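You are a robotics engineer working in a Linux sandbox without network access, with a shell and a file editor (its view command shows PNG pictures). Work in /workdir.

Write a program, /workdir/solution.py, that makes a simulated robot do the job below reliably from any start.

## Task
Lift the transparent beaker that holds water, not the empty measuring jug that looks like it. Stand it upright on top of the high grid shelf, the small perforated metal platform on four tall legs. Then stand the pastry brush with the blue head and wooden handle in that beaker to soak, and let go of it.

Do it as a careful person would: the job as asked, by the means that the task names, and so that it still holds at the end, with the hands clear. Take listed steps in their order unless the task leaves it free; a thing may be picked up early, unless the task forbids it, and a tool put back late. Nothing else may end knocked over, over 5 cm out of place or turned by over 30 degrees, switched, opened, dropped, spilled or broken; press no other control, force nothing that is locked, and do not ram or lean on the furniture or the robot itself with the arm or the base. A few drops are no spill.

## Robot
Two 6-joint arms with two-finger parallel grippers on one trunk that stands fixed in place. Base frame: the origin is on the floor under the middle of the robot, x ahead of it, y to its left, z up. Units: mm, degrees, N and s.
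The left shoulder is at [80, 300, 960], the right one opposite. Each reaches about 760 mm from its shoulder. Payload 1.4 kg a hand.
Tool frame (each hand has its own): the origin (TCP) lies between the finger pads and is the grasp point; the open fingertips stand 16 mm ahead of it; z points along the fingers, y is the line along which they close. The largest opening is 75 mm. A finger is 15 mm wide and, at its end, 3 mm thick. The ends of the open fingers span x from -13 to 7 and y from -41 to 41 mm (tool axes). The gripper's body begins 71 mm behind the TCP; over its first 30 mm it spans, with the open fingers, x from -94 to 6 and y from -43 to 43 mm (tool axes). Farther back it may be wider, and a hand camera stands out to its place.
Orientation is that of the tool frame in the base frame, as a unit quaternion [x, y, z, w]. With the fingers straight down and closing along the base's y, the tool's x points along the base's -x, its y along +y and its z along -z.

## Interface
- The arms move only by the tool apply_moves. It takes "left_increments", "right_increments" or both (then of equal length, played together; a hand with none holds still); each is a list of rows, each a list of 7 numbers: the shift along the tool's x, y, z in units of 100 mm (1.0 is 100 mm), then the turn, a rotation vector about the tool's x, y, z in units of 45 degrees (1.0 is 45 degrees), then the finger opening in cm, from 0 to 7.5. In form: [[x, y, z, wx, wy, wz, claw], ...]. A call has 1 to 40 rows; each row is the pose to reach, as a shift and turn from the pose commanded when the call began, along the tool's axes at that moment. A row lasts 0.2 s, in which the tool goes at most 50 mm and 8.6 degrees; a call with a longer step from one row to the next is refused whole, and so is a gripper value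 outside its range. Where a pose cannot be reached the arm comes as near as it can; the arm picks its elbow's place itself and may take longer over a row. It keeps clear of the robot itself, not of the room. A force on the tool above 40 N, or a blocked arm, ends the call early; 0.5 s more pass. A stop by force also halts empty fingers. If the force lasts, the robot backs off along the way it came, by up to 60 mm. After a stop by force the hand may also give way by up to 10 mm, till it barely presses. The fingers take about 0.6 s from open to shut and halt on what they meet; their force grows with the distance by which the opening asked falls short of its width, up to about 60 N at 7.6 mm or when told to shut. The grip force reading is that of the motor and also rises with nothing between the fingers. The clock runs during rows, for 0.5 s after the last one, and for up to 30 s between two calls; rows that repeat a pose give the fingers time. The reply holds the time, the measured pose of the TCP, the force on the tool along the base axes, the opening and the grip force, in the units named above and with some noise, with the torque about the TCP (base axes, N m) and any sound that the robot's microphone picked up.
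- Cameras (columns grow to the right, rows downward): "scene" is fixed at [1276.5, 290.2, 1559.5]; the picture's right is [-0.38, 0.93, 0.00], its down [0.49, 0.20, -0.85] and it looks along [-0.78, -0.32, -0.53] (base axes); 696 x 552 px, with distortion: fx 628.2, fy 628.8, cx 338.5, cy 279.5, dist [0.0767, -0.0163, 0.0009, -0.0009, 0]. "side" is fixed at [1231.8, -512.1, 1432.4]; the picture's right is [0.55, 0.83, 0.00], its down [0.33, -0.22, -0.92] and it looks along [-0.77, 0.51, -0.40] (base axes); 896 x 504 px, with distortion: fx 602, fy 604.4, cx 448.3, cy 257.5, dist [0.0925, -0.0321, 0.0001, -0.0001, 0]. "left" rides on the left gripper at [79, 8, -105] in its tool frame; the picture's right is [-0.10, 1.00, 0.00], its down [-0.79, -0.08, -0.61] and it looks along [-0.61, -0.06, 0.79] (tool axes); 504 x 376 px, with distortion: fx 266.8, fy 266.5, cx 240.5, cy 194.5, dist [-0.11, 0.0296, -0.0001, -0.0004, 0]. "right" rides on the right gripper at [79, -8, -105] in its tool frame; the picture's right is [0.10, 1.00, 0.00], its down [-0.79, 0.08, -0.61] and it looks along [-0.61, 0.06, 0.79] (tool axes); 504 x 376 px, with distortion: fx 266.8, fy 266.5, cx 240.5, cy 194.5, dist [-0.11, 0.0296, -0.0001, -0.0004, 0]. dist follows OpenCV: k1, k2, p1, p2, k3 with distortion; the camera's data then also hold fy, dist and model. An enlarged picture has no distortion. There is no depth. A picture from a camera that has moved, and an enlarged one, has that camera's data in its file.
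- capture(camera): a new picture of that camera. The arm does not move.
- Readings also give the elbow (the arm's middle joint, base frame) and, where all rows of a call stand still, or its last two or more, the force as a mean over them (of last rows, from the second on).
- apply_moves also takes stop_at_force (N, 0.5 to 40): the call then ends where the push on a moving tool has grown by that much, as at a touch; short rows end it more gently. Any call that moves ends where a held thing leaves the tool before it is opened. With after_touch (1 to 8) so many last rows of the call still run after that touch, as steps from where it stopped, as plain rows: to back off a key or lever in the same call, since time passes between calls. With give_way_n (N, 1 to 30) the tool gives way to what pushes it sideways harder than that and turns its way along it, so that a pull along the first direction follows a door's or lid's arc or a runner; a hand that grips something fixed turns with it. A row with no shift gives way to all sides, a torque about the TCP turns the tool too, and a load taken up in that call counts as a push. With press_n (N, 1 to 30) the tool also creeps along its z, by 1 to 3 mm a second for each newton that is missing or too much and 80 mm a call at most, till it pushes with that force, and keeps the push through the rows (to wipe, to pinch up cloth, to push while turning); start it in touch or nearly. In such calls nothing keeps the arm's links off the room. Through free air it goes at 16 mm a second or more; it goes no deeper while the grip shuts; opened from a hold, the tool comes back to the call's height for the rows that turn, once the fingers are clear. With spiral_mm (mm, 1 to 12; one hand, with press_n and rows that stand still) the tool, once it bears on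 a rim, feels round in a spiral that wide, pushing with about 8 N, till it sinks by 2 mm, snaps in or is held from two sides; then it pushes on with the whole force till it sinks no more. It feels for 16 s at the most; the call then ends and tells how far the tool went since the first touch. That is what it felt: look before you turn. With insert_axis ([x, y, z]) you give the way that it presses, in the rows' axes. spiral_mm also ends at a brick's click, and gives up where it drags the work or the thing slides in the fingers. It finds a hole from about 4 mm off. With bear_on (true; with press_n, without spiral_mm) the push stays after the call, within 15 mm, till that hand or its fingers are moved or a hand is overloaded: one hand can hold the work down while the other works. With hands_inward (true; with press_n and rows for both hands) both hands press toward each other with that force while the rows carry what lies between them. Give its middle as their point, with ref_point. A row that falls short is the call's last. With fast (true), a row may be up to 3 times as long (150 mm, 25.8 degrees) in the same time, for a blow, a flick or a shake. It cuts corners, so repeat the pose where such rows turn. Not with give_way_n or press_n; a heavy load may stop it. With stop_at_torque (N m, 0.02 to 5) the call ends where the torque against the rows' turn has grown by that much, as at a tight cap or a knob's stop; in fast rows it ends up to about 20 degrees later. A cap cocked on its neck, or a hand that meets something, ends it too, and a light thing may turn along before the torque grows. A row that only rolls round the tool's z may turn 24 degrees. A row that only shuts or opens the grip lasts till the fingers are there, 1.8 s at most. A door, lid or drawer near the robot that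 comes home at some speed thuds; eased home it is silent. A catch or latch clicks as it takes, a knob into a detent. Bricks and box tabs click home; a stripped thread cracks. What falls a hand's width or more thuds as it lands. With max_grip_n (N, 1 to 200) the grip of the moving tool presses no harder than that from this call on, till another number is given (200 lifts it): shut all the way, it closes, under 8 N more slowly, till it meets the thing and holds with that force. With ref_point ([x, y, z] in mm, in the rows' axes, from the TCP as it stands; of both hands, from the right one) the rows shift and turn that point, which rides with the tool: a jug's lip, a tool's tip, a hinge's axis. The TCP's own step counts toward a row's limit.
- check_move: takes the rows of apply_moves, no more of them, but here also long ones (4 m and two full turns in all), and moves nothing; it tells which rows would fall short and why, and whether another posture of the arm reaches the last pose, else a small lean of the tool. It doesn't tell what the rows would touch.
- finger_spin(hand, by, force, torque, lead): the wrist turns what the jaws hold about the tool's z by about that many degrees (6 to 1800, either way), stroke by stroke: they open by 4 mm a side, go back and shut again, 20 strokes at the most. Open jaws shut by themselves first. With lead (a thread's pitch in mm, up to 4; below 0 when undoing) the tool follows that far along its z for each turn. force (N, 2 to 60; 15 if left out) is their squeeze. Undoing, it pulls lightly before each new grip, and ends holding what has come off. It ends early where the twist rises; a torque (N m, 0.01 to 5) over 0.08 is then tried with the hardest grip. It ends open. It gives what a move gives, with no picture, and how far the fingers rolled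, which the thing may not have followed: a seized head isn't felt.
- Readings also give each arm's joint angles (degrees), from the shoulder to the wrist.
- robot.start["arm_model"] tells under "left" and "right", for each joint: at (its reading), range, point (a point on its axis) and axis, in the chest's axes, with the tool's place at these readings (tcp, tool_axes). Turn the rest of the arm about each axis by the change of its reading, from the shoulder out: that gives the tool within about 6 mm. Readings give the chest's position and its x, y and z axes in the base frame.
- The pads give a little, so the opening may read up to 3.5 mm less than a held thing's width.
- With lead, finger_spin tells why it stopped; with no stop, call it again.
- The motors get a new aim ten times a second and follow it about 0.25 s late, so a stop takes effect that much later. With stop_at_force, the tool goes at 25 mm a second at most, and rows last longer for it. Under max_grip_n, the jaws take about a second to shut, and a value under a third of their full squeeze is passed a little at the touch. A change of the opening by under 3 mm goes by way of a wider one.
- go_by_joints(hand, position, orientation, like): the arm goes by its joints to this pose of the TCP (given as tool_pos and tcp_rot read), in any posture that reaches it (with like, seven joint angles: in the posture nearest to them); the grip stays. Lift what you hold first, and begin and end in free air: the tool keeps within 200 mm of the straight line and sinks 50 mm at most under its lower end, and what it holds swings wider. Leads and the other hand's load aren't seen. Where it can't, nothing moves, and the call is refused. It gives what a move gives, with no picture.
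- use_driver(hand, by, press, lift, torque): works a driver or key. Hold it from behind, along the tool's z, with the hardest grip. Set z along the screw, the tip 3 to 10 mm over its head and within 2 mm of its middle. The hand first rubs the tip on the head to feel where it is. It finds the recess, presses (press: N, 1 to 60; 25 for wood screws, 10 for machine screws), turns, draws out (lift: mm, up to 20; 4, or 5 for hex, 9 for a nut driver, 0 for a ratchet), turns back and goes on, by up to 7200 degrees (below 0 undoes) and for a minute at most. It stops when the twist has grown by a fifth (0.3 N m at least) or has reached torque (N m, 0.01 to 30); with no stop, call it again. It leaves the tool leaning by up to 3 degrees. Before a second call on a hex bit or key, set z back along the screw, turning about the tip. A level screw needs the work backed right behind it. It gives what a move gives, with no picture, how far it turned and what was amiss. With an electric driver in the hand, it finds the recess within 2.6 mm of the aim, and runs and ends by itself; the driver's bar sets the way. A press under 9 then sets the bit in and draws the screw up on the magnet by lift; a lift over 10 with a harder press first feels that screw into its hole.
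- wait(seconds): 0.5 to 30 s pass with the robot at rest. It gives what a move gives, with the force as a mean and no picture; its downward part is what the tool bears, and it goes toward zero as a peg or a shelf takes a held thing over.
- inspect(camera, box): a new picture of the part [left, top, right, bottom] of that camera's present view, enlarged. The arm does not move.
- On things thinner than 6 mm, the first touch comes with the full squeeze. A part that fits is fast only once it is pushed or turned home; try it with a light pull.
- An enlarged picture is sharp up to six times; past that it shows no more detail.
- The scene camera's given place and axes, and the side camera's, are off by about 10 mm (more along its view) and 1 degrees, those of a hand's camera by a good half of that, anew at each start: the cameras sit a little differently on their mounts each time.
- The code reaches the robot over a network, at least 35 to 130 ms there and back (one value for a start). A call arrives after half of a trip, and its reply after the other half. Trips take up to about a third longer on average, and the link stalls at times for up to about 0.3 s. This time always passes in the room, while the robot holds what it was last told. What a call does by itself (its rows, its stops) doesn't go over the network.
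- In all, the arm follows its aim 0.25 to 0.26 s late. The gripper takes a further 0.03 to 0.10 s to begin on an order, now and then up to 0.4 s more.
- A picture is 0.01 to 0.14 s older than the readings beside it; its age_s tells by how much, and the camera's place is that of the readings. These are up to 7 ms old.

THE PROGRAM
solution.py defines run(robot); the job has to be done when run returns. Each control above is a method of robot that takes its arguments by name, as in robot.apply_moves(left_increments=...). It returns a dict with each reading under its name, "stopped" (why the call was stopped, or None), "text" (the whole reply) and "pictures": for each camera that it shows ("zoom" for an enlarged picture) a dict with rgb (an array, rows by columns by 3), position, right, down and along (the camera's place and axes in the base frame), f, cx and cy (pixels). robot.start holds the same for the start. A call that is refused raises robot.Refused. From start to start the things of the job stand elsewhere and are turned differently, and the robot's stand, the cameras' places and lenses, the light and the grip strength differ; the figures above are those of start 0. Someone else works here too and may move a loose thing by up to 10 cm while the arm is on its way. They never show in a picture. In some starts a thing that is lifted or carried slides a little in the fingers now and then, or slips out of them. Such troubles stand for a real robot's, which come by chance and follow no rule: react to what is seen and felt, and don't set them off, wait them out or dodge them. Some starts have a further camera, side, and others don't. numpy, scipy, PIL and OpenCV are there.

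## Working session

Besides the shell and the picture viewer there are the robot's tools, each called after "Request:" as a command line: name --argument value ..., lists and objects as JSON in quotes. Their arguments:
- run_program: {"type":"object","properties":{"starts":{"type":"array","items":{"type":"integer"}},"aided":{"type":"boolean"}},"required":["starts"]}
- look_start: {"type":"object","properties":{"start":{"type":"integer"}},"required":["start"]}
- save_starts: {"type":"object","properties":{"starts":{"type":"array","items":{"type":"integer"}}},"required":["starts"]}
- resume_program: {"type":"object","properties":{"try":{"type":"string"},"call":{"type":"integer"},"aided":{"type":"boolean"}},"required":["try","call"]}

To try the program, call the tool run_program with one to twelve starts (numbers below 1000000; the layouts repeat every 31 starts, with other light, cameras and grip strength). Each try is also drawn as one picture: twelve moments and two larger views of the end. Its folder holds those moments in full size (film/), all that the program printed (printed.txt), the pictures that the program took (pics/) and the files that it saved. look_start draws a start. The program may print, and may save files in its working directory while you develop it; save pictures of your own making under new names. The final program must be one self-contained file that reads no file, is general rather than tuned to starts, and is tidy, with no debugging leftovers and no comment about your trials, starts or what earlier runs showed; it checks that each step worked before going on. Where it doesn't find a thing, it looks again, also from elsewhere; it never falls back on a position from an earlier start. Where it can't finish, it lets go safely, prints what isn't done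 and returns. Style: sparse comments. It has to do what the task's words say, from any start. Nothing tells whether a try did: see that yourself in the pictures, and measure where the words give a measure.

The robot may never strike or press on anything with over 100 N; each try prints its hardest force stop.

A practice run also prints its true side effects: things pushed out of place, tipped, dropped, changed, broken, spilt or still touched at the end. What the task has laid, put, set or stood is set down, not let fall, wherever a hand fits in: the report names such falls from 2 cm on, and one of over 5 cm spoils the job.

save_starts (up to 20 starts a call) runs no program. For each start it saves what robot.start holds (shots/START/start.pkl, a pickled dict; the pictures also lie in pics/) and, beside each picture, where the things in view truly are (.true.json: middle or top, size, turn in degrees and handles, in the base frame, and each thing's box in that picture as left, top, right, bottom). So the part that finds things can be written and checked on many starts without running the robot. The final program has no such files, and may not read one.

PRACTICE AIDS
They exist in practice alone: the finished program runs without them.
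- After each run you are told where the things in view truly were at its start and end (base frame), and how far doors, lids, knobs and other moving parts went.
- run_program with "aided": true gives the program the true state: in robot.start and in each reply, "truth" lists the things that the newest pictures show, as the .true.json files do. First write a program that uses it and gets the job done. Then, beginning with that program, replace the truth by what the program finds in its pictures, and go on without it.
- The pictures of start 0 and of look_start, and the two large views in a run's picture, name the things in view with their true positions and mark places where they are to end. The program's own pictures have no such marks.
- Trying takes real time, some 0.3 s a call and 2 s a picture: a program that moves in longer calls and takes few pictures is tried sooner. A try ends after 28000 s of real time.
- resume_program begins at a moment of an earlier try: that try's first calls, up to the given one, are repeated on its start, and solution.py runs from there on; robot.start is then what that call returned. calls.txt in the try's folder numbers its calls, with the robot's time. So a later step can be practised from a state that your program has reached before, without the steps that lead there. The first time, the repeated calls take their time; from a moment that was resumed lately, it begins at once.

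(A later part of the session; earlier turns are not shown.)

```bash
cd /workdir && cat src/c_body.py src/h_survey.py src/g_match.py; cat tmp/dev_common.py tmp/test_all.py
```

```text
# ---------------------------------------------------------------- clearances

# Balls (x, y, z, radius) in the tool frame; a finger's y counts from its pad.
FINGER_BALLS = np.array([[2, 2, 12, 4], [-9, 2, 12, 4], [1, 3, -2, 5], [-20, 3, -2, 5], [0, 6, -20, 7],
                         [-19, 6, -22, 8], [-38, 5, -21, 6], [-3, 11, -42, 11], [-30, 11, -44, 12],
                         [-58, 9, -43, 10], [-6, 15, -66, 15], [-34, 15, -66, 15], [-60, 12, -62, 12],
                         [-84, 12, -60, 12]], float)
PALM_BALLS = np.array([[-8, 30, -80, 16], [-8, -30, -80, 16], [-8, 0, -80, 16], [-80, 30, -80, 16],
                       [-80, -30, -80, 16], [-44, 32, -80, 16], [-44, -32, -80, 16], [-85, 0, -95, 21],
                       [-44, 0, -100, 32], [-44, 0, -135, 32], [-44, 0, -167, 34], [5, 3, -118, 10],
                       [30, 3, -117, 10], [55, 3, -116, 10], [87, 7, -115, 21]], float)
FINGERS = 2 * len(FINGER_BALLS)
TOOL_BALLS = FINGERS + len(PALM_BALLS)
ARM_BALLS = TOOL_BALLS + 10


def tool_balls(hand, opening):
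    finger = FINGER_BALLS + [0, opening / 2, 0, 0]
    return np.r_[finger, finger * [1, -1, 1, 1], PALM_BALLS * [1, 1 if hand == 'left' else -1, 1, 1]]


def balls(hand, q, opening, held=None):
    """Centres and radii of balls that fill the fingers, the palm, the arm and what it holds, in this order."""
    c, tool = chain(hand, q), tool_balls(hand, opening)
    rest = [(c['wrist'] - 68 * c['x0'], 42), ((c['wrist'] + c['knuckle']) / 2 - 25 * c['x0'], 40), (c['knuckle'], 47)]
    back = c['elbow'] - c['knuckle']
    hump = 55 * np.cross(c['n'], unit(back))
    rest += [(c['knuckle'] + t * (back + hump), 40) for t in (.2, .38, .56, .74)]
    rest += [(c['elbow'] + .3 * hump, 72)] + [(c['elbow'] + t * (c['shoulder'] - c['elbow']), 45) for t in (.3, .55)]
    load = np.c_[held.at(held.BALLS[:, :3]), held.BALLS[:, 3]] if held else np.zeros((0, 4))
    p, turn = c['p'][..., None, :], inverse(c['R'])
    centres = [p + tool[:, :3] @ turn, np.stack([centre for centre, _ in rest], -2), p + load[:, :3] @ turn]
    return np.concatenate(centres, -2), np.r_[tool[:, 3], [r for _, r in rest], load[:, 3]]


def from_box(P, low, high):
    d = np.maximum(np.asarray(low) - P, P - np.asarray(high))
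    return length(np.maximum(d, 0)) + np.minimum(d.max(-1), 0)


def from_post(P, foot, radius, top):
    side, above = length(P[..., :2] - foot[:2]) - radius, P[..., 2] - top
    return np.hypot(np.maximum(side, 0), np.maximum(above, 0)) + np.minimum(np.maximum(side, above), 0)


def from_rod(P, a, b, radius):
    a, way = np.asarray(a, float), np.subtract(b, a)
    return length(P - a - np.clip(dot(P - a, way) / dot(way, way), 0, 1)[..., None] * way) - radius


def ring(radius, height, turns):
    return heading(turns) * radius + UP * height


class Thing:
    """A rigid thing with its own frame."""

    def __init__(self, p, R):
        self.p, self.R = np.array(p, float), np.array(R, float)

    def at(self, local):
        return self.p + np.asarray(local, float) @ self.R.T

    def away(self, P):
        return self.distance((P - self.p) @ self.R)

    def rated(self, rate):
        return rate(self.p[None], self.R[None])[0]

    def carried(self, p, R):
        return type(self)(p + R @ self.p, R @ self.R)

    def seen_from(self, p, R):
        return type(self)((self.p - p) @ R, R.T @ self.R)


class Beaker(Thing):
    """Origin in the middle of the foot, z up, x towards the spout."""
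    HEIGHT, FOOT, RIM, HANDLE, ROD = 110., 43., 55., 86.5, 8.5
    KG, MIDDLE = .35, (-5., 0., 35.)
    MARKS = np.r_[ring(60, 110, np.arange(0, 360, 60)), [[0, 0, 0], [-90, 0, 20], [-90, 0, 110]]]
    BALLS = np.r_[np.c_[ring(33, 11, np.arange(0, 360, 30)), np.full(12, 11)],
                  np.c_[ring(43, 96, np.arange(0, 360, 30)), np.full(12, 14)],
                  [[0, 0, 55, 49], [62, 0, 101, 10], [-86.5, 0, 27, 9], [-86.5, 0, 60, 9], [-86.5, 0, 99, 11]]]

    @classmethod
    def wall(cls, height):
        return cls.FOOT + (cls.RIM - cls.FOOT) * np.clip(height / cls.HEIGHT, 0, 1)

    @classmethod
    def from_wall(cls, P):
        over = np.maximum(P[..., 2] - cls.HEIGHT + 2, 0)
        return np.hypot(length(P[..., :2]) - cls.wall(P[..., 2]), over) - 2

    @classmethod
    def from_bridge(cls, P):
        return np.minimum(from_box(P, [-98, -10.5, 104], [-55, 10.5, 109]), from_rod(P, [-55, 0, 94], [-74, 0, 104], 5))

    @classmethod
    def from_spout(cls, P):
        return from_rod(P, [44, 0, 92], [62, 0, 102], 10)

    @classmethod
    def from_handle(cls, P):
        return from_rod(P, [-cls.HANDLE, 0, 24], [-cls.HANDLE, 0, 100], cls.ROD)

    @classmethod
    def distance(cls, P):
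        return np.min([cls.from_wall(P), cls.from_bridge(P), cls.from_spout(P), cls.from_handle(P)], 0)


class Brush(Thing):
    """Origin at the bristles' tip, x along the handle, z out of the flat side."""
    LONG, HEAD, WIDE, THICK = 206., 58., 35., 11.
    KG, MIDDLE = .03, (80., 0., 0.)
    MARKS = np.array([[0, -20, 0], [0, 20, 0], [58, -20, 0], [58, 20, 0], [110, 0, 0], [160, 0, 0], [210, 0, 0]], float)
    BALLS = np.array([[x, y, 0, 6] for x in (6, 29, 52) for y in (-12, 12)]
                     + [[x, 0, 0, 7] for x in range(70, 200, 16)], float)

    @classmethod
    def width(cls, x):
        return np.interp(x, [58, 85, 120, 160, 195], [25, 20, 16, 16, 17.5])

    @classmethod
    def distance(cls, P):
        return np.minimum(from_box(P, [0, -17.5, -5.5], [cls.HEAD, 17.5, 5.5]),
                          from_box(P, [cls.HEAD, -10, -4.5], [cls.LONG, 10, 4.5]))


# ---------------------------------------------------------------- looking around

def patch(half, height=0.):
    x, y = combos([-1, 0, 1], [-1, 0, 1])
    return np.c_[half * x, half * y, np.full(9, height)]


def find_shelf(scene):
    left, right = scene.arms
    for arm, y in [(right, -200), (right, -200), (right, -80), (left, 80), (right, -360), (left, 240)] * 2:
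        scene.view_from(arm, patch(110) + [600, y, 1020], far=(260, 380), earlier=scene.views)
        if scene.shelf is not None:
            return
    raise Trouble('the grid shelf was not found')


def learn_arm(scene, arm):
    """Looks at the shelf from several postures, which shows how the arm's readings err."""
    for _ in range(8):
        own = [view for view in scene.views if view.arm is arm]
        if sum(any(grid.whole for grid in view.grids) for view in own) >= 3:
            return
        scene.view_from(arm, scene.shelf.at(patch(70)), far=(190, 400), steep=(27, 85), earlier=own)
    if not arm.known:
        raise Trouble(f'the {arm.hand} camera did not see the shelf')


def ground(scene, step, shelf=False):
    """Points of the table and the plate, and of the shelf if asked, that lie about within reach."""
    x, y, z = combos(np.arange(420, 930, step), np.arange(-600, 600, step), [0, PLATE_THICK])
    points = np.c_[x, y, z + scene.table()]
    x, y = combos(*[np.arange(-150, 151, step)] * 2)
    return np.r_[points, scene.shelf.p + np.c_[x, y, 0 * x]] if shelf else points


def find(scene, search, match, near, views=(), guess=None, steep=(20, 75), proof=None):
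    """Looks around, first near the given point, until a thing has been seen well from two sides."""
    x, y = combos([580, 740], np.arange(-320, 321, 160))
    spots = np.c_[np.r_[near[0], x], np.r_[near[1], y], np.full(len(x) + 1, scene.table() + 40)]
    spots, views, aimed = list(spots[np.argsort(length(spots - spots[0]))]) * 2, list(views), []

    def best():
        thing = search(views)
        return thing, [thing.rated(lambda p, R: match(view, p, R)) for view in views]

    if guess is None and views:
        guess, ratings = best()
        guess = guess if max(ratings) > .5 else None
    for turn in range(20):
        arms = scene.arms[::-1] if turn % 2 == 0 else scene.arms
        if guess is None:
            spot = spots.pop(0)
            targets, far = patch(100) + spot, (260, 400)
        else:
            targets, far = guess.at(guess.MARKS), (190, 350)
        view = scene.view_from(arms[0], targets, far, steep, aimed) or scene.view_from(arms[1], targets, far, steep, aimed)
        if view is None:
            guess = None
            continue
        views, aimed = views[-4:] + [view], aimed + [view] if guess is not None else []
        guess, ratings = best()
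        if ratings[-1] < .3 or len(aimed) > 4:
            views, aimed = [view], []
            guess, ratings = best()
        good = [rating for view, rating in zip(views, ratings) if view in aimed and rating > .5]
        if len(good) >= 2 and ratings[-1] > .5 and sum(good) > 1.7 and (proof is None or proof(aimed, guess)):
            return guess
        if max(ratings) < .5:
            guess = None
    return None


# ---------------------------------------------------------------- telling things in pictures

def prepare(view, hand, lens):
    """Adds the maps that the matching reads: the run of lines, log brightness and tints, and what the hand hides."""
    img = cv2.GaussianBlur(np.log(view.rgb.astype(np.float32) + 15), (0, 0), .7)
    fine = img - cv2.GaussianBlur(img, (0, 0), 4)
    gx, gy = cv2.Sobel(fine, -1, 1, 0) / 8, cv2.Sobel(fine, -1, 0, 1) / 8
    tensor = cv2.GaussianBlur(np.dstack([dot(gx, gx) - dot(gy, gy), 2 * dot(gx, gy), dot(gx, gx) + dot(gy, gy)]),
                              (0, 0), 1.1)
    norm = .65 * tensor[..., 2] + .45 * cv2.GaussianBlur(tensor[..., 2], (0, 0), 3.5)
    view.run = tensor[..., :2] / (norm + 3 * np.percentile(norm, 15) + 1e-4)[..., None]
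    red = img[..., 0] - img[..., 1]
    view.bright, view.blue, view.wood = img.mean(-1), img[..., 2] - img[..., :2].max(-1), np.minimum(red, 1.2 - 2 * red)
    view.free = np.ones(view.bright.shape, np.float32)
    tool = tool_balls(hand, view.opening)[:FINGERS]
    corners = tool[:, None, :3] + tool[:, None, 3:] * np.r_[np.eye(3), -np.eye(3)]
    for finger in lens.project(corners).reshape(2, -1, 2):
        cv2.fillConvexPoly(view.free, cv2.convexHull(finger.astype(np.int32)), 0)
    view.free[int(lens.project([6, 0, -60])[1]):] = 0
    view.free[[0, -1]] = view.free[:, [0, -1]] = 0


def line_match(view, p, R, points, ways):
    """Per placing of a thing: how well lines of the picture run along its curves, and the share in sight."""
    P = p[:, None] + points @ inverse(R)
    uv = view.project(P)
    t = unit(view.project(P + .5 * ways @ inverse(R)) - uv)
    run, seen = sample(view.run, uv), sample(view.free, uv)
    score = run[..., 0] * (t[..., 1] ** 2 - t[..., 0] ** 2) - run[..., 1] * 2 * t[..., 0] * t[..., 1]
    return np.array([(score * seen).mean(1), seen.mean(1)])


def circle_match(view, p, R, radius, height, gap=0):
    turns = np.arange(gap + 2.5, 360 - gap, 5)
    return line_match(view, p, R, ring(radius, height, turns), heading(turns + 90))


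def side_match(view, p, R):
    eye = apply(inverse(R), view.p - p)
    flare = (Beaker.RIM - Beaker.FOOT) / Beaker.HEIGHT
    half = np.degrees(np.arccos(np.clip((Beaker.FOOT + flare * eye[:, 2]) / length(eye[:, :2]), -1, 1)))
    side, height = combos([-1, 1], np.arange(8, 105, 6))
    out = heading(bearing(eye)[:, None] + side * half[:, None])
    return line_match(view, p, R, out * (Beaker.wall(height) - 1)[:, None] + height[:, None] * UP, UP + flare * out)


def handle_match(view, p, R, blur=2.):
    """The same for the black handle, by the contrast across its outline."""
    axis = np.array([-Beaker.HANDLE, 0, 0])
    eye = apply(inverse(R), view.p - p) - axis
    side, height = combos([-1, 1], np.linspace(24, 98, 8))
    side, height = np.r_[side, [-.4, .4] * 2], np.r_[height, 18, 18, 104, 104]
    end = np.r_[[0] * 16, -1, -1, 1, 1][:, None]
    centre = axis + height[:, None] * UP
    ray = unit(centre - axis - eye[:, None])
    across = unit(np.cross(ray, UP))
    upward = np.cross(across, ray)
    edge = centre + Beaker.ROD * (side[:, None] * across + .6 * end * np.abs(ray[..., 2:]) * upward)
    out = np.where(end, end * upward, side[:, None] * across)
    uv = view.project(p[:, None] + np.stack([edge + blur * out, edge - blur * out, edge - 7 * out]) @ inverse(R))
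    outer, inner, core = sample(view.bright, uv)
    seen = sample(view.free, uv[0])
    score = np.tanh((outer - np.maximum(inner, (inner + core) / 2)) / .3)
    return np.array([(score * seen).mean(1), seen.mean(1)])


def beaker_match(view, p, R, blur=2.5):
    """Evidence for beakers so placed: near 0 where they would be out of sight, below 0 where they are missing."""
    grip = np.array([-Beaker.HANDLE, 0, 60])
    line = grip + unit(apply(inverse(R), view.p - p) - grip)[:, None] * np.arange(30, 130, 16)[:, None]
    behind = (from_post(line, 0 * UP, Beaker.RIM, Beaker.HEIGHT) < 3).any(1)
    parts = [(np.where(behind, .5, 1), .4, handle_match(view, p, R, blur)),
             (1.5, .25, circle_match(view, p, R, 54.5, 108.5, 25)), (.6, .25, side_match(view, p, R))]
    return sum(weight * (score - chance * seen) for weight, chance, (score, seen) in parts)


def shows_water(views, beaker):
    """Whether a level line stands out in the lower part of the beaker."""
    p, R = beaker.p[None], beaker.R[None]
    score, seen = np.transpose([sum(circle_match(view, p, R, Beaker.wall(z) - 2, z)[:, 0] for view in views)
                                for z in range(10, 68, 2)])
    score = score / (seen + .2)
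    return (score[3:-3] - (score[:-6] + score[6:]) / 2).max() > .08


def brush_match(view, p, R, blur=2.):
    """Evidence for brushes so placed, from the outlines of the blue head and the reddish handle."""
    eye, (along, across, _) = apply(inverse(R), view.p - p)[:, None], np.eye(3)

    def facing(way, places, middle):
        side, place = combos([-1, 1], places)
        centres = middle + place[:, None] * way
        return centres, side[:, None] * unit(np.cross(way, centres - eye))

    def contrast(tint, edge, out):
        uv = view.project(p[:, None] + np.stack([edge + blur * out, edge - blur * out, edge - 5 * out]) @ inverse(R))
        outer, inner, core = sample(tint, uv)
        return (inner + core) / 2 - outer, core, sample(view.free, uv[0])

    half, total = np.array([Brush.HEAD, Brush.WIDE, Brush.THICK]) / 2, 0
    for way, places, weight in ((along, np.linspace(-24, 24, 6), .7), (across, np.linspace(-12, 12, 4), .6)):
        centres, out = facing(way, places, half * along)
        step, core, seen = contrast(view.blue, centres + half * np.tanh(6 * out) * (1 - way), out)
        total += weight * ((np.tanh(np.minimum(step / .25, (core + .03) / .08).clip(0)) - .3) * seen).mean(1)
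    centres, out = facing(along, np.linspace(66, 196, 16), 0)
    half = np.outer(Brush.width(centres[:, 0]), across) / 2 + 4.5 * UP
    edge = centres + half * unit(half * out)
    step, core, seen = contrast(view.wood, edge, out)
    total += .8 * ((np.tanh(np.minimum(step, core - .08) / .06) - .3) * seen).mean(1)
    total += .8 * (line_match(view, p, R, edge, along[None])[0] - .2 * seen.mean(1))
    return total * np.minimum(450 / length(eye[:, 0]), 1)


def refine(rate, thing, shift, turn, pivot=(0., 0., 0.), axes=np.eye(3)):
    """The best rated pose near the thing's own; shift and turn tell how far that may be off, about the pivot."""
    rng, spread, pivot = np.random.default_rng(0), np.r_[shift, turn], thing.at(pivot)

    def posed(x):
        R = rotv(np.radians(x[..., 3:] * spread[3:]) @ axes.T)
        return pivot + x[..., :3] * spread[:3] @ axes.T + R @ (thing.p - pivot), R @ thing.R

    x, scatter = np.zeros(6), np.eye(6) * 1.3
    for count in (900, 400, 300, 300, 200, 200):
        tries = x + rng.normal(size=(count, 6)) @ scatter
        best = tries[np.argsort(.018 * dot(tries, tries) - rate(*posed(tries)))[:16]]
        x, scatter = best.mean(0), np.linalg.cholesky(1.5 * np.cov(best.T) + .1 * scatter.T @ scatter).T
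    return type(thing)(*posed(x))


def distinct(points, scores, apart, count):
    """Indices of the best scores whose points lie apart."""
    order, kept = np.argsort(-scores), []
    while len(order) and len(kept) < count:
        kept.append(order[0])
        order = order[length(points[order] - points[order[0]]) > apart]
    return kept


def search_beaker(views, feet):
    """The likeliest beaker whose handle stands over one of these points."""
    def rate(p, R):
        return sum(beaker_match(view, p, R) for view in views)

    votes = np.zeros(len(feet))
    for view in views:
        uv = view.project(feet[:, None] + np.outer([35, 60, 85], UP))
        some = sample(view.bright, uv).max(1) < np.percentile(view.bright[view.free > 0], 55)
        some &= sample(view.free, uv).mean(1) > .5
        if some.any():
            score, seen = handle_match(view, feet[some] + [Beaker.HANDLE, 0, 0], np.eye(3)[None], 4.)
            votes[some] += np.maximum(score - .4 * seen, 0)
    R = np.tile(spin(UP, np.arange(0, 360, 3)), (10, 1, 1))
    p = np.repeat(feet[distinct(feet, votes, 12, 10)], 120, 0) + Beaker.HANDLE * R[..., 0]
    found = [refine(rate, Beaker(p[k], R[k]), [3, 3, 1], [0, 0, 3]) for k in distinct(p, rate(p, R), 12, 3)]
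    return max(found, key=lambda beaker: beaker.rated(rate))


def best_brush(views, p, R, odds, shift, turn, pivot=Brush.MIDDLE, axes=np.eye(3)):
    """Refines the likeliest of these poses and returns the best."""
    def rate(p, R, blur=2.):
        return sum(brush_match(view, p, R, blur) for view in views)

    likeliest = distinct(np.c_[p, p + Brush.LONG * R[..., 0]], rate(p, R, 3.5) + odds, 20, 4)
    found = [refine(rate, Brush(p[k], R[k]), shift, turn, pivot, R[k] @ axes) for k in likeliest]
    return found[np.argmax([brush.rated(rate) for brush in found] + (odds + 0 * p[:, 0])[likeliest])]


def search_brush(views, spots):
    """The likeliest brush that lies with its head on one of these points."""
    spots, votes = spots + Brush.THICK / 2 * UP, np.zeros(len(spots))
    for view in views:
        uv = view.project(spots[:, None, None] + np.array([ring(r, 0, np.arange(0, 360, 45)) for r in (13, 42)]))
        inner, outer = (np.clip(sample(view.blue, uv) / .1, 0, 1) * sample(view.free, uv)).mean(2).T
        votes += np.maximum(inner - outer, 0) * np.minimum(450 / length(spots - view.p), 1)
    R = np.tile(spin(UP, np.arange(0, 360, 3)), (30, 1, 1))
    p = np.repeat(spots[distinct(spots, votes, 10, 30)], 120, 0) - Brush.HEAD / 2 * R[..., 0]
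    return best_brush(views, p, R, 0, [5, 3, 2], [0, 2, 2])


def search_held(views, brush, p, R):
    """The brush in a hand that has this pose; between the pads it may have slid and turned."""
    turn, slide = combos(np.arange(-60, 61, 3), np.arange(-40, 41, 5))
    turned = spin(R[:, 1], turn)
    tips = p + apply(turned, brush.p - p + np.outer(slide, brush.R[:, 0]))
    side = unit(np.cross(brush.R[:, 0], R[:, 1]))
    axes = brush.R.T @ np.c_[brush.R[:, 0], np.cross(side, brush.R[:, 0]), side]
    return best_brush(views, tips, turned @ brush.R, -np.abs(turn) / 100 - np.abs(slide) / 150, [4, 3, 5], [12, 3, 1.5],
                      (p - brush.p) @ brush.R, axes)


def search_standing(views, beaker):
    """The likeliest brush that leans head down in the beaker."""
    side, back, across, twist = combos(np.arange(0, 360, 8), np.arange(-32, 9, 10), [-15, 0, 15], [0, 45, 90, 135])
    tips = back[:, None] * heading(side) + across[:, None] * heading(side + 90) + 8 * UP
    way = ring(Beaker.RIM - 9, Beaker.HEIGHT, side) - tips
    R = spin(UP, bearing(way)) @ spin([0., 1, 0], angle(way, UP) - 90) @ spin([1., 0, 0], twist)
    return best_brush(views, beaker.p + tips, R, 0, [4, 4, 4], [15, 2.5, 2.5])

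import pickle, time
np.set_printoptions(suppress=True,linewidth=220,precision=1)
def truth_of(r): return {t['name']: t for t in r['truth']}
def true_beaker(T):
    b=T['transparent beaker']; c=np.array(b['centre'])+13*heading(b['yaw']); c[2]=b['foot_top_z'][0]
    return Beaker(c,spin(UP,b['yaw']))
def true_brush(T):
    r=T['pastry brush']; e=heading(r['yaw'])
    return Brush(np.array(r['centre'])+103*e-.5*UP,spin(UP,r['yaw']+180))
def dump(scene,**more):
    pickle.dump(dict(views=[dict(rgb=v.rgb,position=v.p,right=v.R[:,0],down=v.R[:,1],along=v.R[:,2],f=v.f[0],fy=v.f[1],cx=v.c[0],cy=v.c[1],dist=v.dist,hand=v.arm.hand,read=v.read,opening=v.opening,tool=v.arm.true(v.read,v.arm.errors,v.load),tag=getattr(v,'tag',''),T=getattr(v,'T',None)) for v in scene.views],
        shelf=(scene.shelf.p,scene.shelf.R) if scene.shelf else None,plate=scene.plate,errors=[a.errors for a in scene.arms],**more),open('views.pkl','wb'))
def truths(sc):
    if 'truth' not in sc.robot.start: return False
    for cam in ('scene','side'):
        if cam in sc.robot.start['pictures']: sc.T.update(truth_of(sc.robot.capture(camera=cam)))
    return True
def brush_err(sc,b):
    r=sc.T['pastry brush']; c=np.array(r['centre'])+sc.off; e=unit(np.array(r['handles'][0])-np.array(r['centre']))
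    return 'err %s axis %.0f'%(((b.at([103,0,0])-c)@b.R).round(0),angle(e,b.R[:,0]))
def note(sc,tag,*a):
    if tag=='surveyed':
        if sc.T: sc.off=sc.shelf.p-sc.T['high grid shelf']['top']
        print('off',sc.off,len(sc.views)); return
    if tag=='plan':
        grip,stand=a; print('plan',grip.arm.hand,grip.opening,grip.p,'pitch',round(np.degrees(np.arcsin(-grip.R[2,2]))),round(grip.merit,1),round(grip.score,1),stand.p,round(bearing(stand.R[:,0]))); return
    if tag=='sight':
        v,b,rate,h,s=a; v.tag='sight'; old=sc.beaker or v.arm.held.carried(*v.arm.pose()); print('    sight ev %.2f handle %.2f/%.2f'%(b.rated(rate),h,s),'moved',b.p-old.p,'tilt %.0f'%angle(b.R[:,2],UP)); return
    if tag=='pick':
        k=a[0]; print('pick',k.arm.hand,'place',k.place,'pitch',k.pitch,'lean',k.lean,'twist',k.twist,'score %.1f'%k.score); return
    if tag=='handover':
        k=a[0]; print('handover',k.p,'z',k.R[:,2],'y',k.R[:,1],'at',k.brush.at([100,0,0]),'score %.1f'%k.score); return
    aided=truths(sc) if tag in ('sightb','found','foundb','dipped','final','hover','down') else False
    if tag=='confirm': print('    confirm',a[0].round(2).tolist(),a[1].p-sc.beaker.p); return
    if tag in('sightb','final'):
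        vs,old,b=a
        for v in vs: v.tag=tag; v.T=dict(sc.T,old=(old.p,old.R),seen=(b.p,b.R),beaker_seen=(sc.beaker.p,sc.beaker.R))
        print('    #%d %s %s'%(len(sc.views)-1,v.arm.hand,tag),ratings(brush_match,vs,b).round(2).tolist(),'moved',(b.at([103,0,0])-old.at([103,0,0]))@old.R,np.degrees(logm(old.R.T@b.R)).round(),brush_err(sc,b) if aided else '',b.p-sc.beaker.p if tag=='final' else ''); return
    print('   ',tag,end=' ')
    if tag=='found': print('seen',sc.beaker.at([0,0,4])-sc.off,round(bearing(sc.beaker.R[:,0])),'views',len(sc.views),end=' ')
    if tag in ('found','hover') and aided: b=sc.T['transparent beaker']; print('true',sc.T.get('beaker',{}).get('top'),b['yaw'],b['tilt'],end=' ')
    if tag=='foundb':
        print(sc.brush.at([103,0,0])-sc.off,round(bearing(sc.brush.R[:,0])),'views',len(sc.views),brush_err(sc,sc.brush) if aided else '',end=' ')
        for v in sc.views[-2:]: v.tag='foundb'; v.T=dict(sc.T,seen=(sc.brush.p,sc.brush.R))
    if tag in ('dipped','final') and aided: r=sc.T['pastry brush']; print(r['centre'],r['foot_top_z'],r['tilt'],end=' ')
    if tag=='dipped' and aided: print(brush_err(sc,a[0]),end=' ')
    if tag=='down':
        arm=min(sc.arms,key=lambda arm:arm.pose()[0][2]); p,R=arm.pose()
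        print(np.sort((p+np.array([[x,s*arm.opening/2,16] for x in(6,-11) for s in(-1,1)])@R.T)[:,2]-sc.table()),'q',arm.read.round(),'trim',arm.trim,end=' ')
    for arm in sc.arms:
        if arm.claw==0 and arm.opening>1: print(' open',arm.hand,arm.opening,end='')
    print(flush=True)
Scene.note=note
_init=Scene.__init__
def init(sc,robot):
    global SC
    _init(sc,robot); SC=sc; sc.T=truth_of(robot.start) if 'truth' in robot.start else {}; sc.T0=dict(sc.T); sc.off=np.zeros(3)
Scene.__init__=init
class Spy:
    def __init__(s,robot): s.robot=robot
    def __getattr__(s,n): return getattr(s.robot,n)
    def check_move(s,**k):
        r=s.robot.check_move(**k)
        if 'fall short' in r['text']: print('   !! check',r['text'][:150],[a.read.round().tolist() for a in SC.arms])
        return r
    def apply_moves(s,**k):
        r=s.robot.apply_moves(**k); s.r=r
        return r
LOG=[]
_send=Arm.send
def send(arm,aims,**o):
    arm.robot.r=None; old=arm.aim; was=arm.read; LOG.append((arm.hand,old,was,aims,arm.trim))
    try: _send(arm,aims,**o)
    except Trouble:
        r=arm.robot.r
        if r: print('   !! t=%.0f'%r['time'],' | '.join(l for l in r['text'].split('\n') if 'out of reach' in l)[:200],'was',was,'from',old,'to',aims[-1],len(aims),'read',arm.read,'F',arm.force,'other',arm.other.read)
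        raise
Arm.send=send
_stray=Arm.stray
def stray(arm):
    print('   !! stray',arm.hand,'read',arm.read,'want',arm.want); _stray(arm)
Arm.stray=stray
_settle=Arm.settle
def settle(arm,p,R,within=1.):
    try: _settle(arm,p,R,within)
    except Trouble:
        print('   !! settle',arm.pose()[0]-p,arm.read,arm.trim); raise
Arm.settle=settle
_run=run
def run(robot):
    try: _run(Spy(robot))
    finally: dump(SC,T=SC.T0,off=SC.off,log=LOG)
```

```bash
cd /workdir && ls runs/040_start33 && cut -c1-200 runs/040_start33/printed.txt | tail -40; cat tmp/pl3.py; cat tmp/t_res.py
```

```text
calls.txt
film
film.png
pics
printed.txt
solution.py
views.pkl
off [-2.  -2.5 -1.7] 6
    found seen [774.3 -58.2 876.8] 92 views 8 true [775.0, -58.0, 877.0] 91.0 0 
plan right 24.0 [ 38.9  32.7 108.6] pitch 15 1.8 1.2 [712.3  -0.7 871.1] 77
    sight ev 0.57 handle 0.03/0.05 moved [ 0.6 -0.   0.2] tilt 0
    sight ev 0.69 handle 0.00/0.00 moved [-1.7 -0.7 -0.3] tilt 0
    shut  open right 5.2
    raised  open right 5.2
    sight ev 0.63 handle 0.00/0.00 moved [-2.9 -5.1  0.8] tilt 2
    hover true [715.0, 1.0, 897.0] 64.0 4  open right 5.2
    borne  open right 5.0
    found seen [714.2   1.5 876. ] 66 views 13 true [713.0, 2.0, 877.0] 66.0 0 
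plan right 34.0 [-86.5   0.   70. ] pitch 25 8.3 8.3 [ 629.2 -254.9 1039. ] 50
    sight ev 0.96 handle 0.99/1.00 moved [ 1.9 -0.2  0.7] tilt 0
    sight ev 1.02 handle 1.00/1.00 moved [-1.5 -1.4  0.6] tilt 0
    shut  open right 17.1
    raised  open right 17.1
    sight ev 0.86 handle 0.60/0.60 moved [ 0.4  1.5 -1.6] tilt 1
    sight ev 0.83 handle 0.60/0.60 moved [-1.6 -0.  -0.5] tilt 2
    hover true [634.0, -251.0, 1102.0] 52.0 1  open right 17.1
    borne  open right 17.1
    found seen [ 633.8 -253.1 1044.1] 52 views 19 true [634.0, -252.0, 1045.0] 53.0 0 
    foundb [622.  104.9 864.5] 77 views 22 err [ 2. -2. -1.] axis 1 
pick left place 105.0 pitch 51.0 lean -6.0 twist 30.0 score -3.2
    #22 left sightb [1.24] moved [-0.9 -2.2  1.6] [-0. -0. -0.] err [ 1. -4.  0.] axis 1 
    #23 left sightb [1.05] moved [0.1 2.  1.5] [-0.  0.  0.] err [ 2. -2.  2.] axis 1 
    down [ 4.9 10.7 15.9 21.7] q [-13.  53.  54.  41. -33.  51.] trim [0. 0. 0. 0. 0. 0.] 
    shut 
the fingers did not get the brush
    foundb [626.7 103.  864.1] 77 views 27 err [ 1. -1. -2.] axis 1 
pick left place 90.0 pitch 48.0 lean -6.0 twist -45.0 score -5.6
    #27 left sightb [1.53] moved [-0.5 -2.9  0.5] [-0.  0. -0.] err [ 1. -4. -1.] axis 1 
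    #28 left sightb [1.61] moved [0.9 0.2 1.5] [ 0. -0. -0.] err [ 2. -4.  0.] axis 1 
    down [ 1.7 10.8 13.1 22.2] q [-27.  52.  56.  36.  31. -57.] trim [0. 0. 0. 0. 0. 0.] 
    shut 
the fingers did not get the brush
    foundb [640.3  93.5 863.6] 64 views 32 err [ 1. -2. -2.] axis 1 
Not done: standing the brush in the beaker, because the brush is out of reach.
import sys; sys.path.insert(0,'.')
from fake import *
import fake
def stage(n):
    sc=staged(n); plan=plan_shelving(sc,ranked_grips(sc))
    sc.beaker=plan.stand if plan.score>6.5 else Beaker(sc.shelf.p,spin(UP,60)); return sc
def cups(sc,pick):
    q=pick.arm.solve(sc.brush.at(pick.at),sc.brush.R@pick.turned)[0]; P,r=balls(pick.arm.hand,q,pick.opening)
    return min((from_post(P,sc.shelf.p+[x,y,0],42,895)-r).min() for x,y in ((195,362),(126,548),(180,548)))
def describe(sc):
    t=time.time(); pick=plan_pick(sc)
    if pick is None: print('NONE'); return
    held=in_hand(pick.p,pick.R); z=pick.R[:,2]
    print(pick.arm.hand,'at',pick.place,'phi %.0f lean %.0f twist %.0f score %.1f cup %.0f'%(angle(z,[1,0,0]),pick.lean,pick.twist,pick.score,cups(sc,pick)),end=' ')
    if pick.place>NEAR_END and best_dip(sc,pick.arm,held)[1]>-np.inf: print('DIRECT %.1f'%best_dip(sc,pick.arm,held)[1],end=' ')
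    else:
        o=pick.arm.other; h=plan_handover(sc,pick.arm,held,takers_grips(sc,o),sc.brush.at(Brush.MIDDLE))
        d,e=best_dip(sc,o,in_hand(h.p,h.R))
        print('hand %.1f'%h.score,h.brush.at([100,0,0]),'take',round(h.p[0]),'phi %.0f'%angle(h.R[:,2],[1,0,0]),'dip %.1f'%e,end=' ')
    print('t %.1f'%(time.time()-t))
if __name__=='__main__':
  for n in map(int,sys.argv[1:]) if sys.argv[1:] else range(31):
    sc=stage(n); print(n,sc.brush.at([103,0,0])[:2],round(bearing(sc.brush.R[:,0])),end=' '); describe(sc)

def run(robot):
    np.set_printoptions(suppress=True,precision=1,linewidth=200)
    def show(r): print(r['time'],r['right_tool_pos'],r['right_joint angles'],r['right_force'],r['right_opening'],r['stopped'])
    r=robot.start; show(r)
    q=ik('right',np.array(r['right_tool_pos']),Rotation.from_quat(r['right_tcp_rot']).as_matrix())
    lead=-np.array([0,.66,.66,3.8,3.8,3.8])*torques('right',q,.35,(70,-45,35),0*LINK_KG)+np.array([0,-.68,-.38,-.38,0,0])
    aim=q
    def go(ks):
        nonlocal aim
        aims=q+np.outer(ks,lead)
        (p0,R0),(p,R)=fk('right',aim),fk('right',aims)
        r=robot.apply_moves(right_increments=np.c_[(p-p0)@R0/100,logm(R0.T@R)/(np.pi/4),np.zeros(len(p))].tolist()); aim=aims[-1]
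        print(ks[-1],(p[-1]-r['right_tool_pos']),end=' '); show(r)
        return r['stopped']
    go([.3,.6,.8])
    for ks in ([1.5],[1.5],[1.5]*5,[1.6,1.7,1.8,1.9,2,2,2,2],[2]*6):
        if go(ks): break
```

```bash
cd /workdir && grep -h -A6 "^pick" runs/030_start2/printed.txt | cut -c1-170 | grep -E "pick|down|shut|did not" | head -50; ls runs | tail -60 | tr '\n' ' '
```

```text
pick left place 105.0 pitch 51.0 lean -6.0 twist 30.0 score -3.2
    down [ 6.8 12.7 17.6 23.6] q [-13.  53.  53.  42. -32.  52.] trim [ 0.3 -1.2  1.4 -0.8  0.1 -1. ] 
    shut 
the fingers did not get the brush
pick left place 105.0 pitch 48.0 lean -6.0 twist 30.0 score -3.4
    down [ 5.3 11.2 16.8 22.7] q [-13.  52.  55.  38. -35.  51.] trim [ 0.3 -1.6  1.6 -0.8 -0.1 -1.1] 
    shut 
the fingers did not get the brush
pick left place 90.0 pitch 42.0 lean 0.0 twist 30.0 score -3.6
    down [ 5.2  6.3 17.6 18.6] q [-13.  52.  58.  34. -38.  43.] trim [ 0.3 -1.3  1.2 -0.8  0.  -0.9] 
pick left place 122.0 pitch 45.0 lean -6.0 twist 15.0 score -2.3
    down [12.  17.7 24.1 29.8] q [ -9.  56.  48.  47. -41.  61.] trim [ 0.3 -0.5  0.1 -0.3 -0.4  0. ] 
    shut 
the fingers did not get the brush
pick left place 75.0 pitch 45.0 lean 0.0 twist 30.0 score -3.9
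    down [ 9.2  9.4 21.5 21.7] q [-15.  54.  54.  34. -36.  38.] trim [ 0.2 -0.5  0.7 -0.7 -0.2 -0.1] 
    shut 
the fingers did not get the brush
pick left place 122.0 pitch 51.0 lean -12.0 twist 15.0 score -4.1
    down [ 9.  19.5 19.9 30.3] q [-12.  52.  55.  41. -35.  62.] trim [ 0.2 -0.3  0.4 -0.7 -0.4 -0. ] 
    shut 
the fingers did not get the brush
pick left place 122.0 pitch 51.0 lean -12.0 twist 15.0 score -4.1
    down [ 4.4 14.7 15.3 25.5] q [-11.  52.  56.  40. -35.  63.] trim [ 0.2 -0.5  0.7 -0.6 -0.2 -0.3] 
    shut 
the fingers did not get the brush
pick left place 122.0 pitch 54.0 lean -12.0 twist 15.0 score -3.8
    down [ 7.7 17.8 18.1 28.1] q [-13.  53.  52.  44. -31.  63.] trim [ 0.2 -0.3 -0.2 -0.1 -0.3 -0.2] 
    shut 
the fingers did not get the brush
pick left place 122.0 pitch 42.0 lean -6.0 twist 15.0 score -3.7
    down [ 8.3 13.5 20.9 26.2] q [ -8.  57.  48.  46. -45.  63.] trim [ 0.1 -0.3  0.5 -0.4 -0.1 -0.1] 
    shut  open left 16.0
pick left place 105.0 pitch 45.0 lean 0.0 twist 30.0 score -2.8
    down [ 3.4  3.8 15.6 16. ] q [-33.  57.  52.  22. -17.  12.] trim [ 0.1 -0.3  0.3 -0.2 -0.1 -0.2] 
    shut  open left 18.3
pick left place 122.0 pitch 45.0 lean 0.0 twist 0.0 score -0.9
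    down [ 5.1  5.4 17.  17.3] q [-35.  57.  50.  26. -18.  13.] trim [ 0.1 -0.3  0.2  0.2 -0.  -0.2] 
    shut  open left 15.6
019_start22 019_start3 020_start12 020_start14 020_start2 020_start20 020_start21 020_start22 020_start28 020_start9 021_start28 022_start28 023_start28 024_start21 025_start21 026_start12 026_start18 026_start2 026_start24 026_start28 026_start8 027_start18 028_start1 028_start16 028_start18 028_start20 028_start21 028_start25 028_start8 028_start9 029_start16 030_start16 030_start2 030_start21 030_start23 030_start25 030_start26 030_start29 030_start30 031_start0 032_start32 032_start33 032_start39 032_start47 032_start49 032_start52 032_start57 032_start61 033_start61 034_start61 035_start61 036_start39 037_start39 038_start39 039_start39 040_start33 040_start39 040_start61 041_start39 042_start39 
```

```bash
cd /workdir && python - <<'E'
import glob,re
for f in sorted(glob.glob('runs/0[234]*/printed.txt')):
    L=open(f).read().split('\n'); pick=''
    for i,l in enumerate(L):
        if l.startswith('pick'): pick=l
        if l.strip().startswith('down [') and 'q [' in l:
            print(f[5:-12],re.sub(r'place|pitch|lean|twist|score|pick|\.0','',pick),re.sub(r'trim.*','',l.strip()[5:]),L[i+1].strip()[4:])
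E
```

```text
026_start12  left  105  51  0  -30  -1.8 [ 6.   7.8 16.6 18.4] q [-13.  61.  38.  59.  30. -49.]  
026_start12  left  105  51  0  -30  -1.7 [ 1.1  1.8 12.  12.7] q [-13.  59.  45.  53.  30. -45.]    open left 16.0
026_start18  left  75  51  0  15  -1 [ 1.1  1.3 11.8 12. ] q [-18.  54.  52.  42. -33.  41.]    open left 23.7
026_start2  left  105  51  -6  30  -2.6 [ 0.7  6.3 11.5 17.1] q [-14.  53.  54.  41. -32.  51.]    open left 16.9
026_start24  left  105  54  0  0  -0.2 [-0.5 -0.3  9.9 10.2] q [-15.  47.  64.  51. -37.  70.]    open left 17.6
026_start28  left  105  120  -6  -15  -1.3 [-1.7  3.8  7.  12.5] q [-27.  56.  55.  64.  32.  95.]    open left 18.0
026_start8  left  105  51  0  15  -0.7 [ 1.2  1.9 11.7 12.3] q [-14.  62.  38.  59. -33.  52.]    open left 17.4
028_start1  left  105  57  0  0  0 [-0.3 -0.   9.4  9.7] q [-17.  44.  69.  50. -31.  53.]    open left 19.4
028_start1  left  105  57  0  0  0 [-0.4 -0.3  8.4  8.5] q [-18.  44.  68.  55. -29.  58.]    open left 20.0
028_start1  left  105  57  0  0  0 [-0.4 -0.3  8.8  8.9] q [-19.  43.  70.  54. -30.  57.]    open left 28.9
028_start1  left  105  57  0  0  0 [-0.6 -0.4  8.5  8.7] q [-19.  43.  70.  54. -30.  57.]    open left 28.3
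028_start16  left  105  57  0  0  0 [-1.5 -0.7  9.1  9.8] q [-22.  62.  37.  61. -34.  55.]  
028_start16  left  105  57  0  0  0 [-1.7 -1.2  8.6  9.1] q [-24.  55.  50.  52. -31.  49.]  
028_start16  left  105  57  0  0  0 [-1.9 -1.4  8.6  9.1] q [-25.  49.  63.  41. -28.  42.]  
028_start18  left  105  48  0  15  -0.9 [ 1.5  2.8 13.7 15.1] q [-18.  54.  55.  36. -39.  39.]    open left 19.4
028_start18  left  105  54  0  15  -0.4 [ 1.3  1.3 11.7 11.8] q [-22.  53.  55.  37. -26.  30.]    open left 18.5
028_start20  left  120  48  0  0  -0.8 [ 6.6  7.7 18.2 19.4] q [-29.  61.  40.  60.  36. -56.]    open left 16.0
028_start21  left  105  57  0  0  0 [-1.1  4.5  7.8 13.4] q [-27.  63.  32.  64. -26.  71.]  
028_start21  left  105  57  0  0  0 [-1.7  2.   7.8 11.6] q [-22.  53.  52.  61. -31.  79.]  
028_start21  left  105  57  0  0  0 [-1.6  2.3  7.7 11.6] q [-23.  54.  51.  62. -30.  80.]  
028_start21  left  105  57  0  0  0 [-1.5  2.1  7.7 11.3] q [-23.  54.  49.  64. -30.  81.]  
028_start21  left  105  57  0  0  0 [-1.7  1.8  7.7 11.2] q [-23.  55.  49.  64. -31.  82.]  
028_start21  left  105  57  0  0  0 [-1.2 -0.9  8.2  8.5] q [-23.  48.  61.  61. -31.  74.]    open left 9.3
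028_start8  left  105  48  0  15  -0.9 [-0.1  0.2 11.5 11.8] q [-13.  59.  46.  52. -38.  53.]    open left 16.6
028_start8  left  105  51  0  0  -0.4 [-0.   0.9 11.4 12.3] q [-14.  59.  45.  52. -37.  52.]    open left 18.4
028_start9  left  105  57  0  0  0 [ 0.7  0.8 10.3 10.4] q [ -6.  51.  59.  44. -18.  30.]    open left 17.8
030_start16  left  122  54  0  15  -0.4 [ 4.6  4.9 14.7 15. ] q [-31.  59.  42.  51. -25.  39.]    open left 15.8
030_start16  left  122  54  0  15  -0.4 [ 7.1  7.6 17.5 17.9] q [-30.  57.  46.  49. -26.  39.]  
030_start16  left  122  54  0  15  -0.4 [ 6.7  7.2 16.8 17.2] q [-31.  60.  40.  53. -25.  39.]    open left 15.4
030_start16  left  122  54  0  0  -0.1 [ 0.7  0.8 10.7 10.8] q [-30.  60.  40.  56. -29.  47.]    open left 15.9
030_start2  left  105  51  -6  30  -3.2 [ 6.8 12.7 17.6 23.6] q [-13.  53.  53.  42. -32.  52.]  
030_start2  left  105  48  -6  30  -3.4 [ 5.3 11.2 16.8 22.7] q [-13.  52.  55.  38. -35.  51.]  
030_start2  left  90  42  0  30  -3.6 [ 5.2  6.3 17.6 18.6] q [-13.  52.  58.  34. -38.  43.]  =855  from [-12.5  50.3  59.3  33.  -37.6  42.4] to [-12.5  50.3  59.3  33.  -37.6  42.4] 7 read [-12.6  51.8  57.8  33.5 -38.5  43.4] F [1.3 0.  0.6] other [-0.7 -2.6 76.8 72.   1.9 -1.5]
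030_start2  left  122  45  -6  15  -2.3 [12.  17.7 24.1 29.8] q [ -9.  56.  48.  47. -41.  61.]  
030_start2  left  75  45  0  30  -3.9 [ 9.2  9.4 21.5 21.7] q [-15.  54.  54.  34. -36.  38.]  
030_start2  left  122  51  -12  15  -4.1 [ 9.  19.5 19.9 30.3] q [-12.  52.  55.  41. -35.  62.]  
030_start2  left  122  51  -12  15  -4.1 [ 4.4 14.7 15.3 25.5] q [-11.  52.  56.  40. -35.  63.]  
030_start2  left  122  54  -12  15  -3.8 [ 7.7 17.8 18.1 28.1] q [-13.  53.  52.  44. -31.  63.]  
030_start2  left  122  42  -6  15  -3.7 [ 8.3 13.5 20.9 26.2] q [ -8.  57.  48.  46. -45.  63.]    open left 16.0
030_start2  left  105  45  0  30  -2.8 [ 3.4  3.8 15.6 16. ] q [-33.  57.  52.  22. -17.  12.]    open left 18.3
030_start2  left  122  45  0  0  -0.9 [ 5.1  5.4 17.  17.3] q [-35.  57.  50.  26. -18.  13.]    open left 15.6
030_start23  left  122  48  0  0  -0.7 [ 2.6  2.6 13.8 13.8] q [-22.  64.  36.  43.  17. -22.]    open left 15.6
030_start25  left  122  57  0  0  0 [ 4.8  4.8 13.4 13.5] q [-23.  47.  62.  53. -28.  61.]    open left 15.2
030_start26  left  122  57  0  0  0 [ 3.3  3.6 13.  13.2] q [-22.  50.  58.  47. -25.  45.]    open left 15.8
030_start29  left  122  120  6  15  -1.3 [ 0.4  5.7  8.7 14. ] q [ -1.  59.  48.  67. -30. -91.]  
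030_start29  left  180  80  12  0  -4.3 [ 5.5  8.7 14.  17.2] q [-22.  53.  49.  67. -10.  86.]  
030_start29  left  122  120  6  15  -1.3 [ 4.   9.3 12.6 17.9] q [ -1.  59.  49.  68. -31. -88.]  =927  from [ -0.7  58.4  49.2  67.6 -30.8 -87.8] to [ -0.7  58.4  49.2  67.6 -30.8 -87.8] 7 read [ -0.6  58.   49.9  67.4 -31.  -88.3] F [-6.2 -1.2 -1.5] other [ 0.7 -4.7 79.8 69.3 -1.3  0.7]
030_start29  left  122  120  6  15  -1.2 [ 1.1  6.3  9.7 14.8] q [ -1.  57.  54.  64. -31. -91.]  
030_start29  left  180  80  12  0  -4.8 [ 2.9  5.8 11.4 14.3] q [-23.  58.  40.  70.  -9.  83.]  
030_start29  left  122  57  6  15  -1.2 [ 6.9 12.5 16.3 21.9] q [ -9.  56.  45.  65. -32.  75.]  
030_start29  left  122  57  6  15  -1.2 [10.8 16.4 20.4 25.9] q [ -9.  56.  45.  64. -31.  73.]  
030_start29  left  122  110  12  0  -3.6 [ 5.4 11.2 14.  19.8] q [ -3.  58.  46.  67. -22. -85.]  
030_start29  left  180  70  12  0  -4.4 [ 2.6  9.1 10.8 17.3] q [-18.  58.  42.  66. -21.  79.]  
030_start29  left  122  48  0  15  -0.9 [ 6.8  7.  18.2 18.4] q [ -6.  60.  41.  66. -40.  69.]    open left 16.0
030_start30  left  122  57  0  15  -0.3 [ 5.1  6.2 15.4 16.4] q [-12.  54.  50.  61. -34.  51.]  
030_start30  left  122  57  0  15  -0.3 [ 1.   1.1 10.6 10.6] q [-13.  55.  50.  61. -30.  50.]    open left 16.1
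030_start30  left  122  57  0  0  0 [ 4.6  4.8 14.8 15. ] q [-13.  52.  55.  57. -33.  51.]    open left 15.4
032_start33  left  105  51  -6  30  -3.2 [ 4.9 11.1 16.  22.2] q [-13.  53.  54.  40. -33.  51.]  eback (most recent call last):
032_start47  left  122  57  0  0  0 [ 2.4  2.6 11.5 11.7] q [-23.  54.  50.  62. -30.  64.]    open left 15.7
032_start49  left  105  45  6  0  -2.4 [ 2.3  6.9 14.2 18.8] q [-19.  57.  48.  43. -40.  55.]    open left 18.2
032_start52  left  122  57  0  0  0 [ 2.5  2.5 11.9 11.9] q [-26.  52.  54.  58. -29.  66.]    open left 15.7
040_start33  left  105  51  -6  30  -3.2 [ 4.9 10.7 15.9 21.7] q [-13.  53.  54.  41. -33.  51.]  
040_start33  left  90  48  -6  -45  -5.6 [ 1.7 10.8 13.1 22.2] q [-27.  52.  56.  36.  31. -57.]  
040_start39  left  122  48  -6  0  -2 [ 3.3  8.4 15.4 20.5] q [ -9.  62.  40.  62. -46.  76.]    open left 15.6
040_start39  left  122  54  0  15  -0.4 [ 4.6  5.6 15.  16. ] q [-11.  58.  44.  59. -34.  57.]    open left 15.5
040_start61  left  122  57  0  15  -0.3 [0.4 0.8 9.4 9.8] q [-25.  54.  52.  57. -25.  42.]    open left 16.0
```

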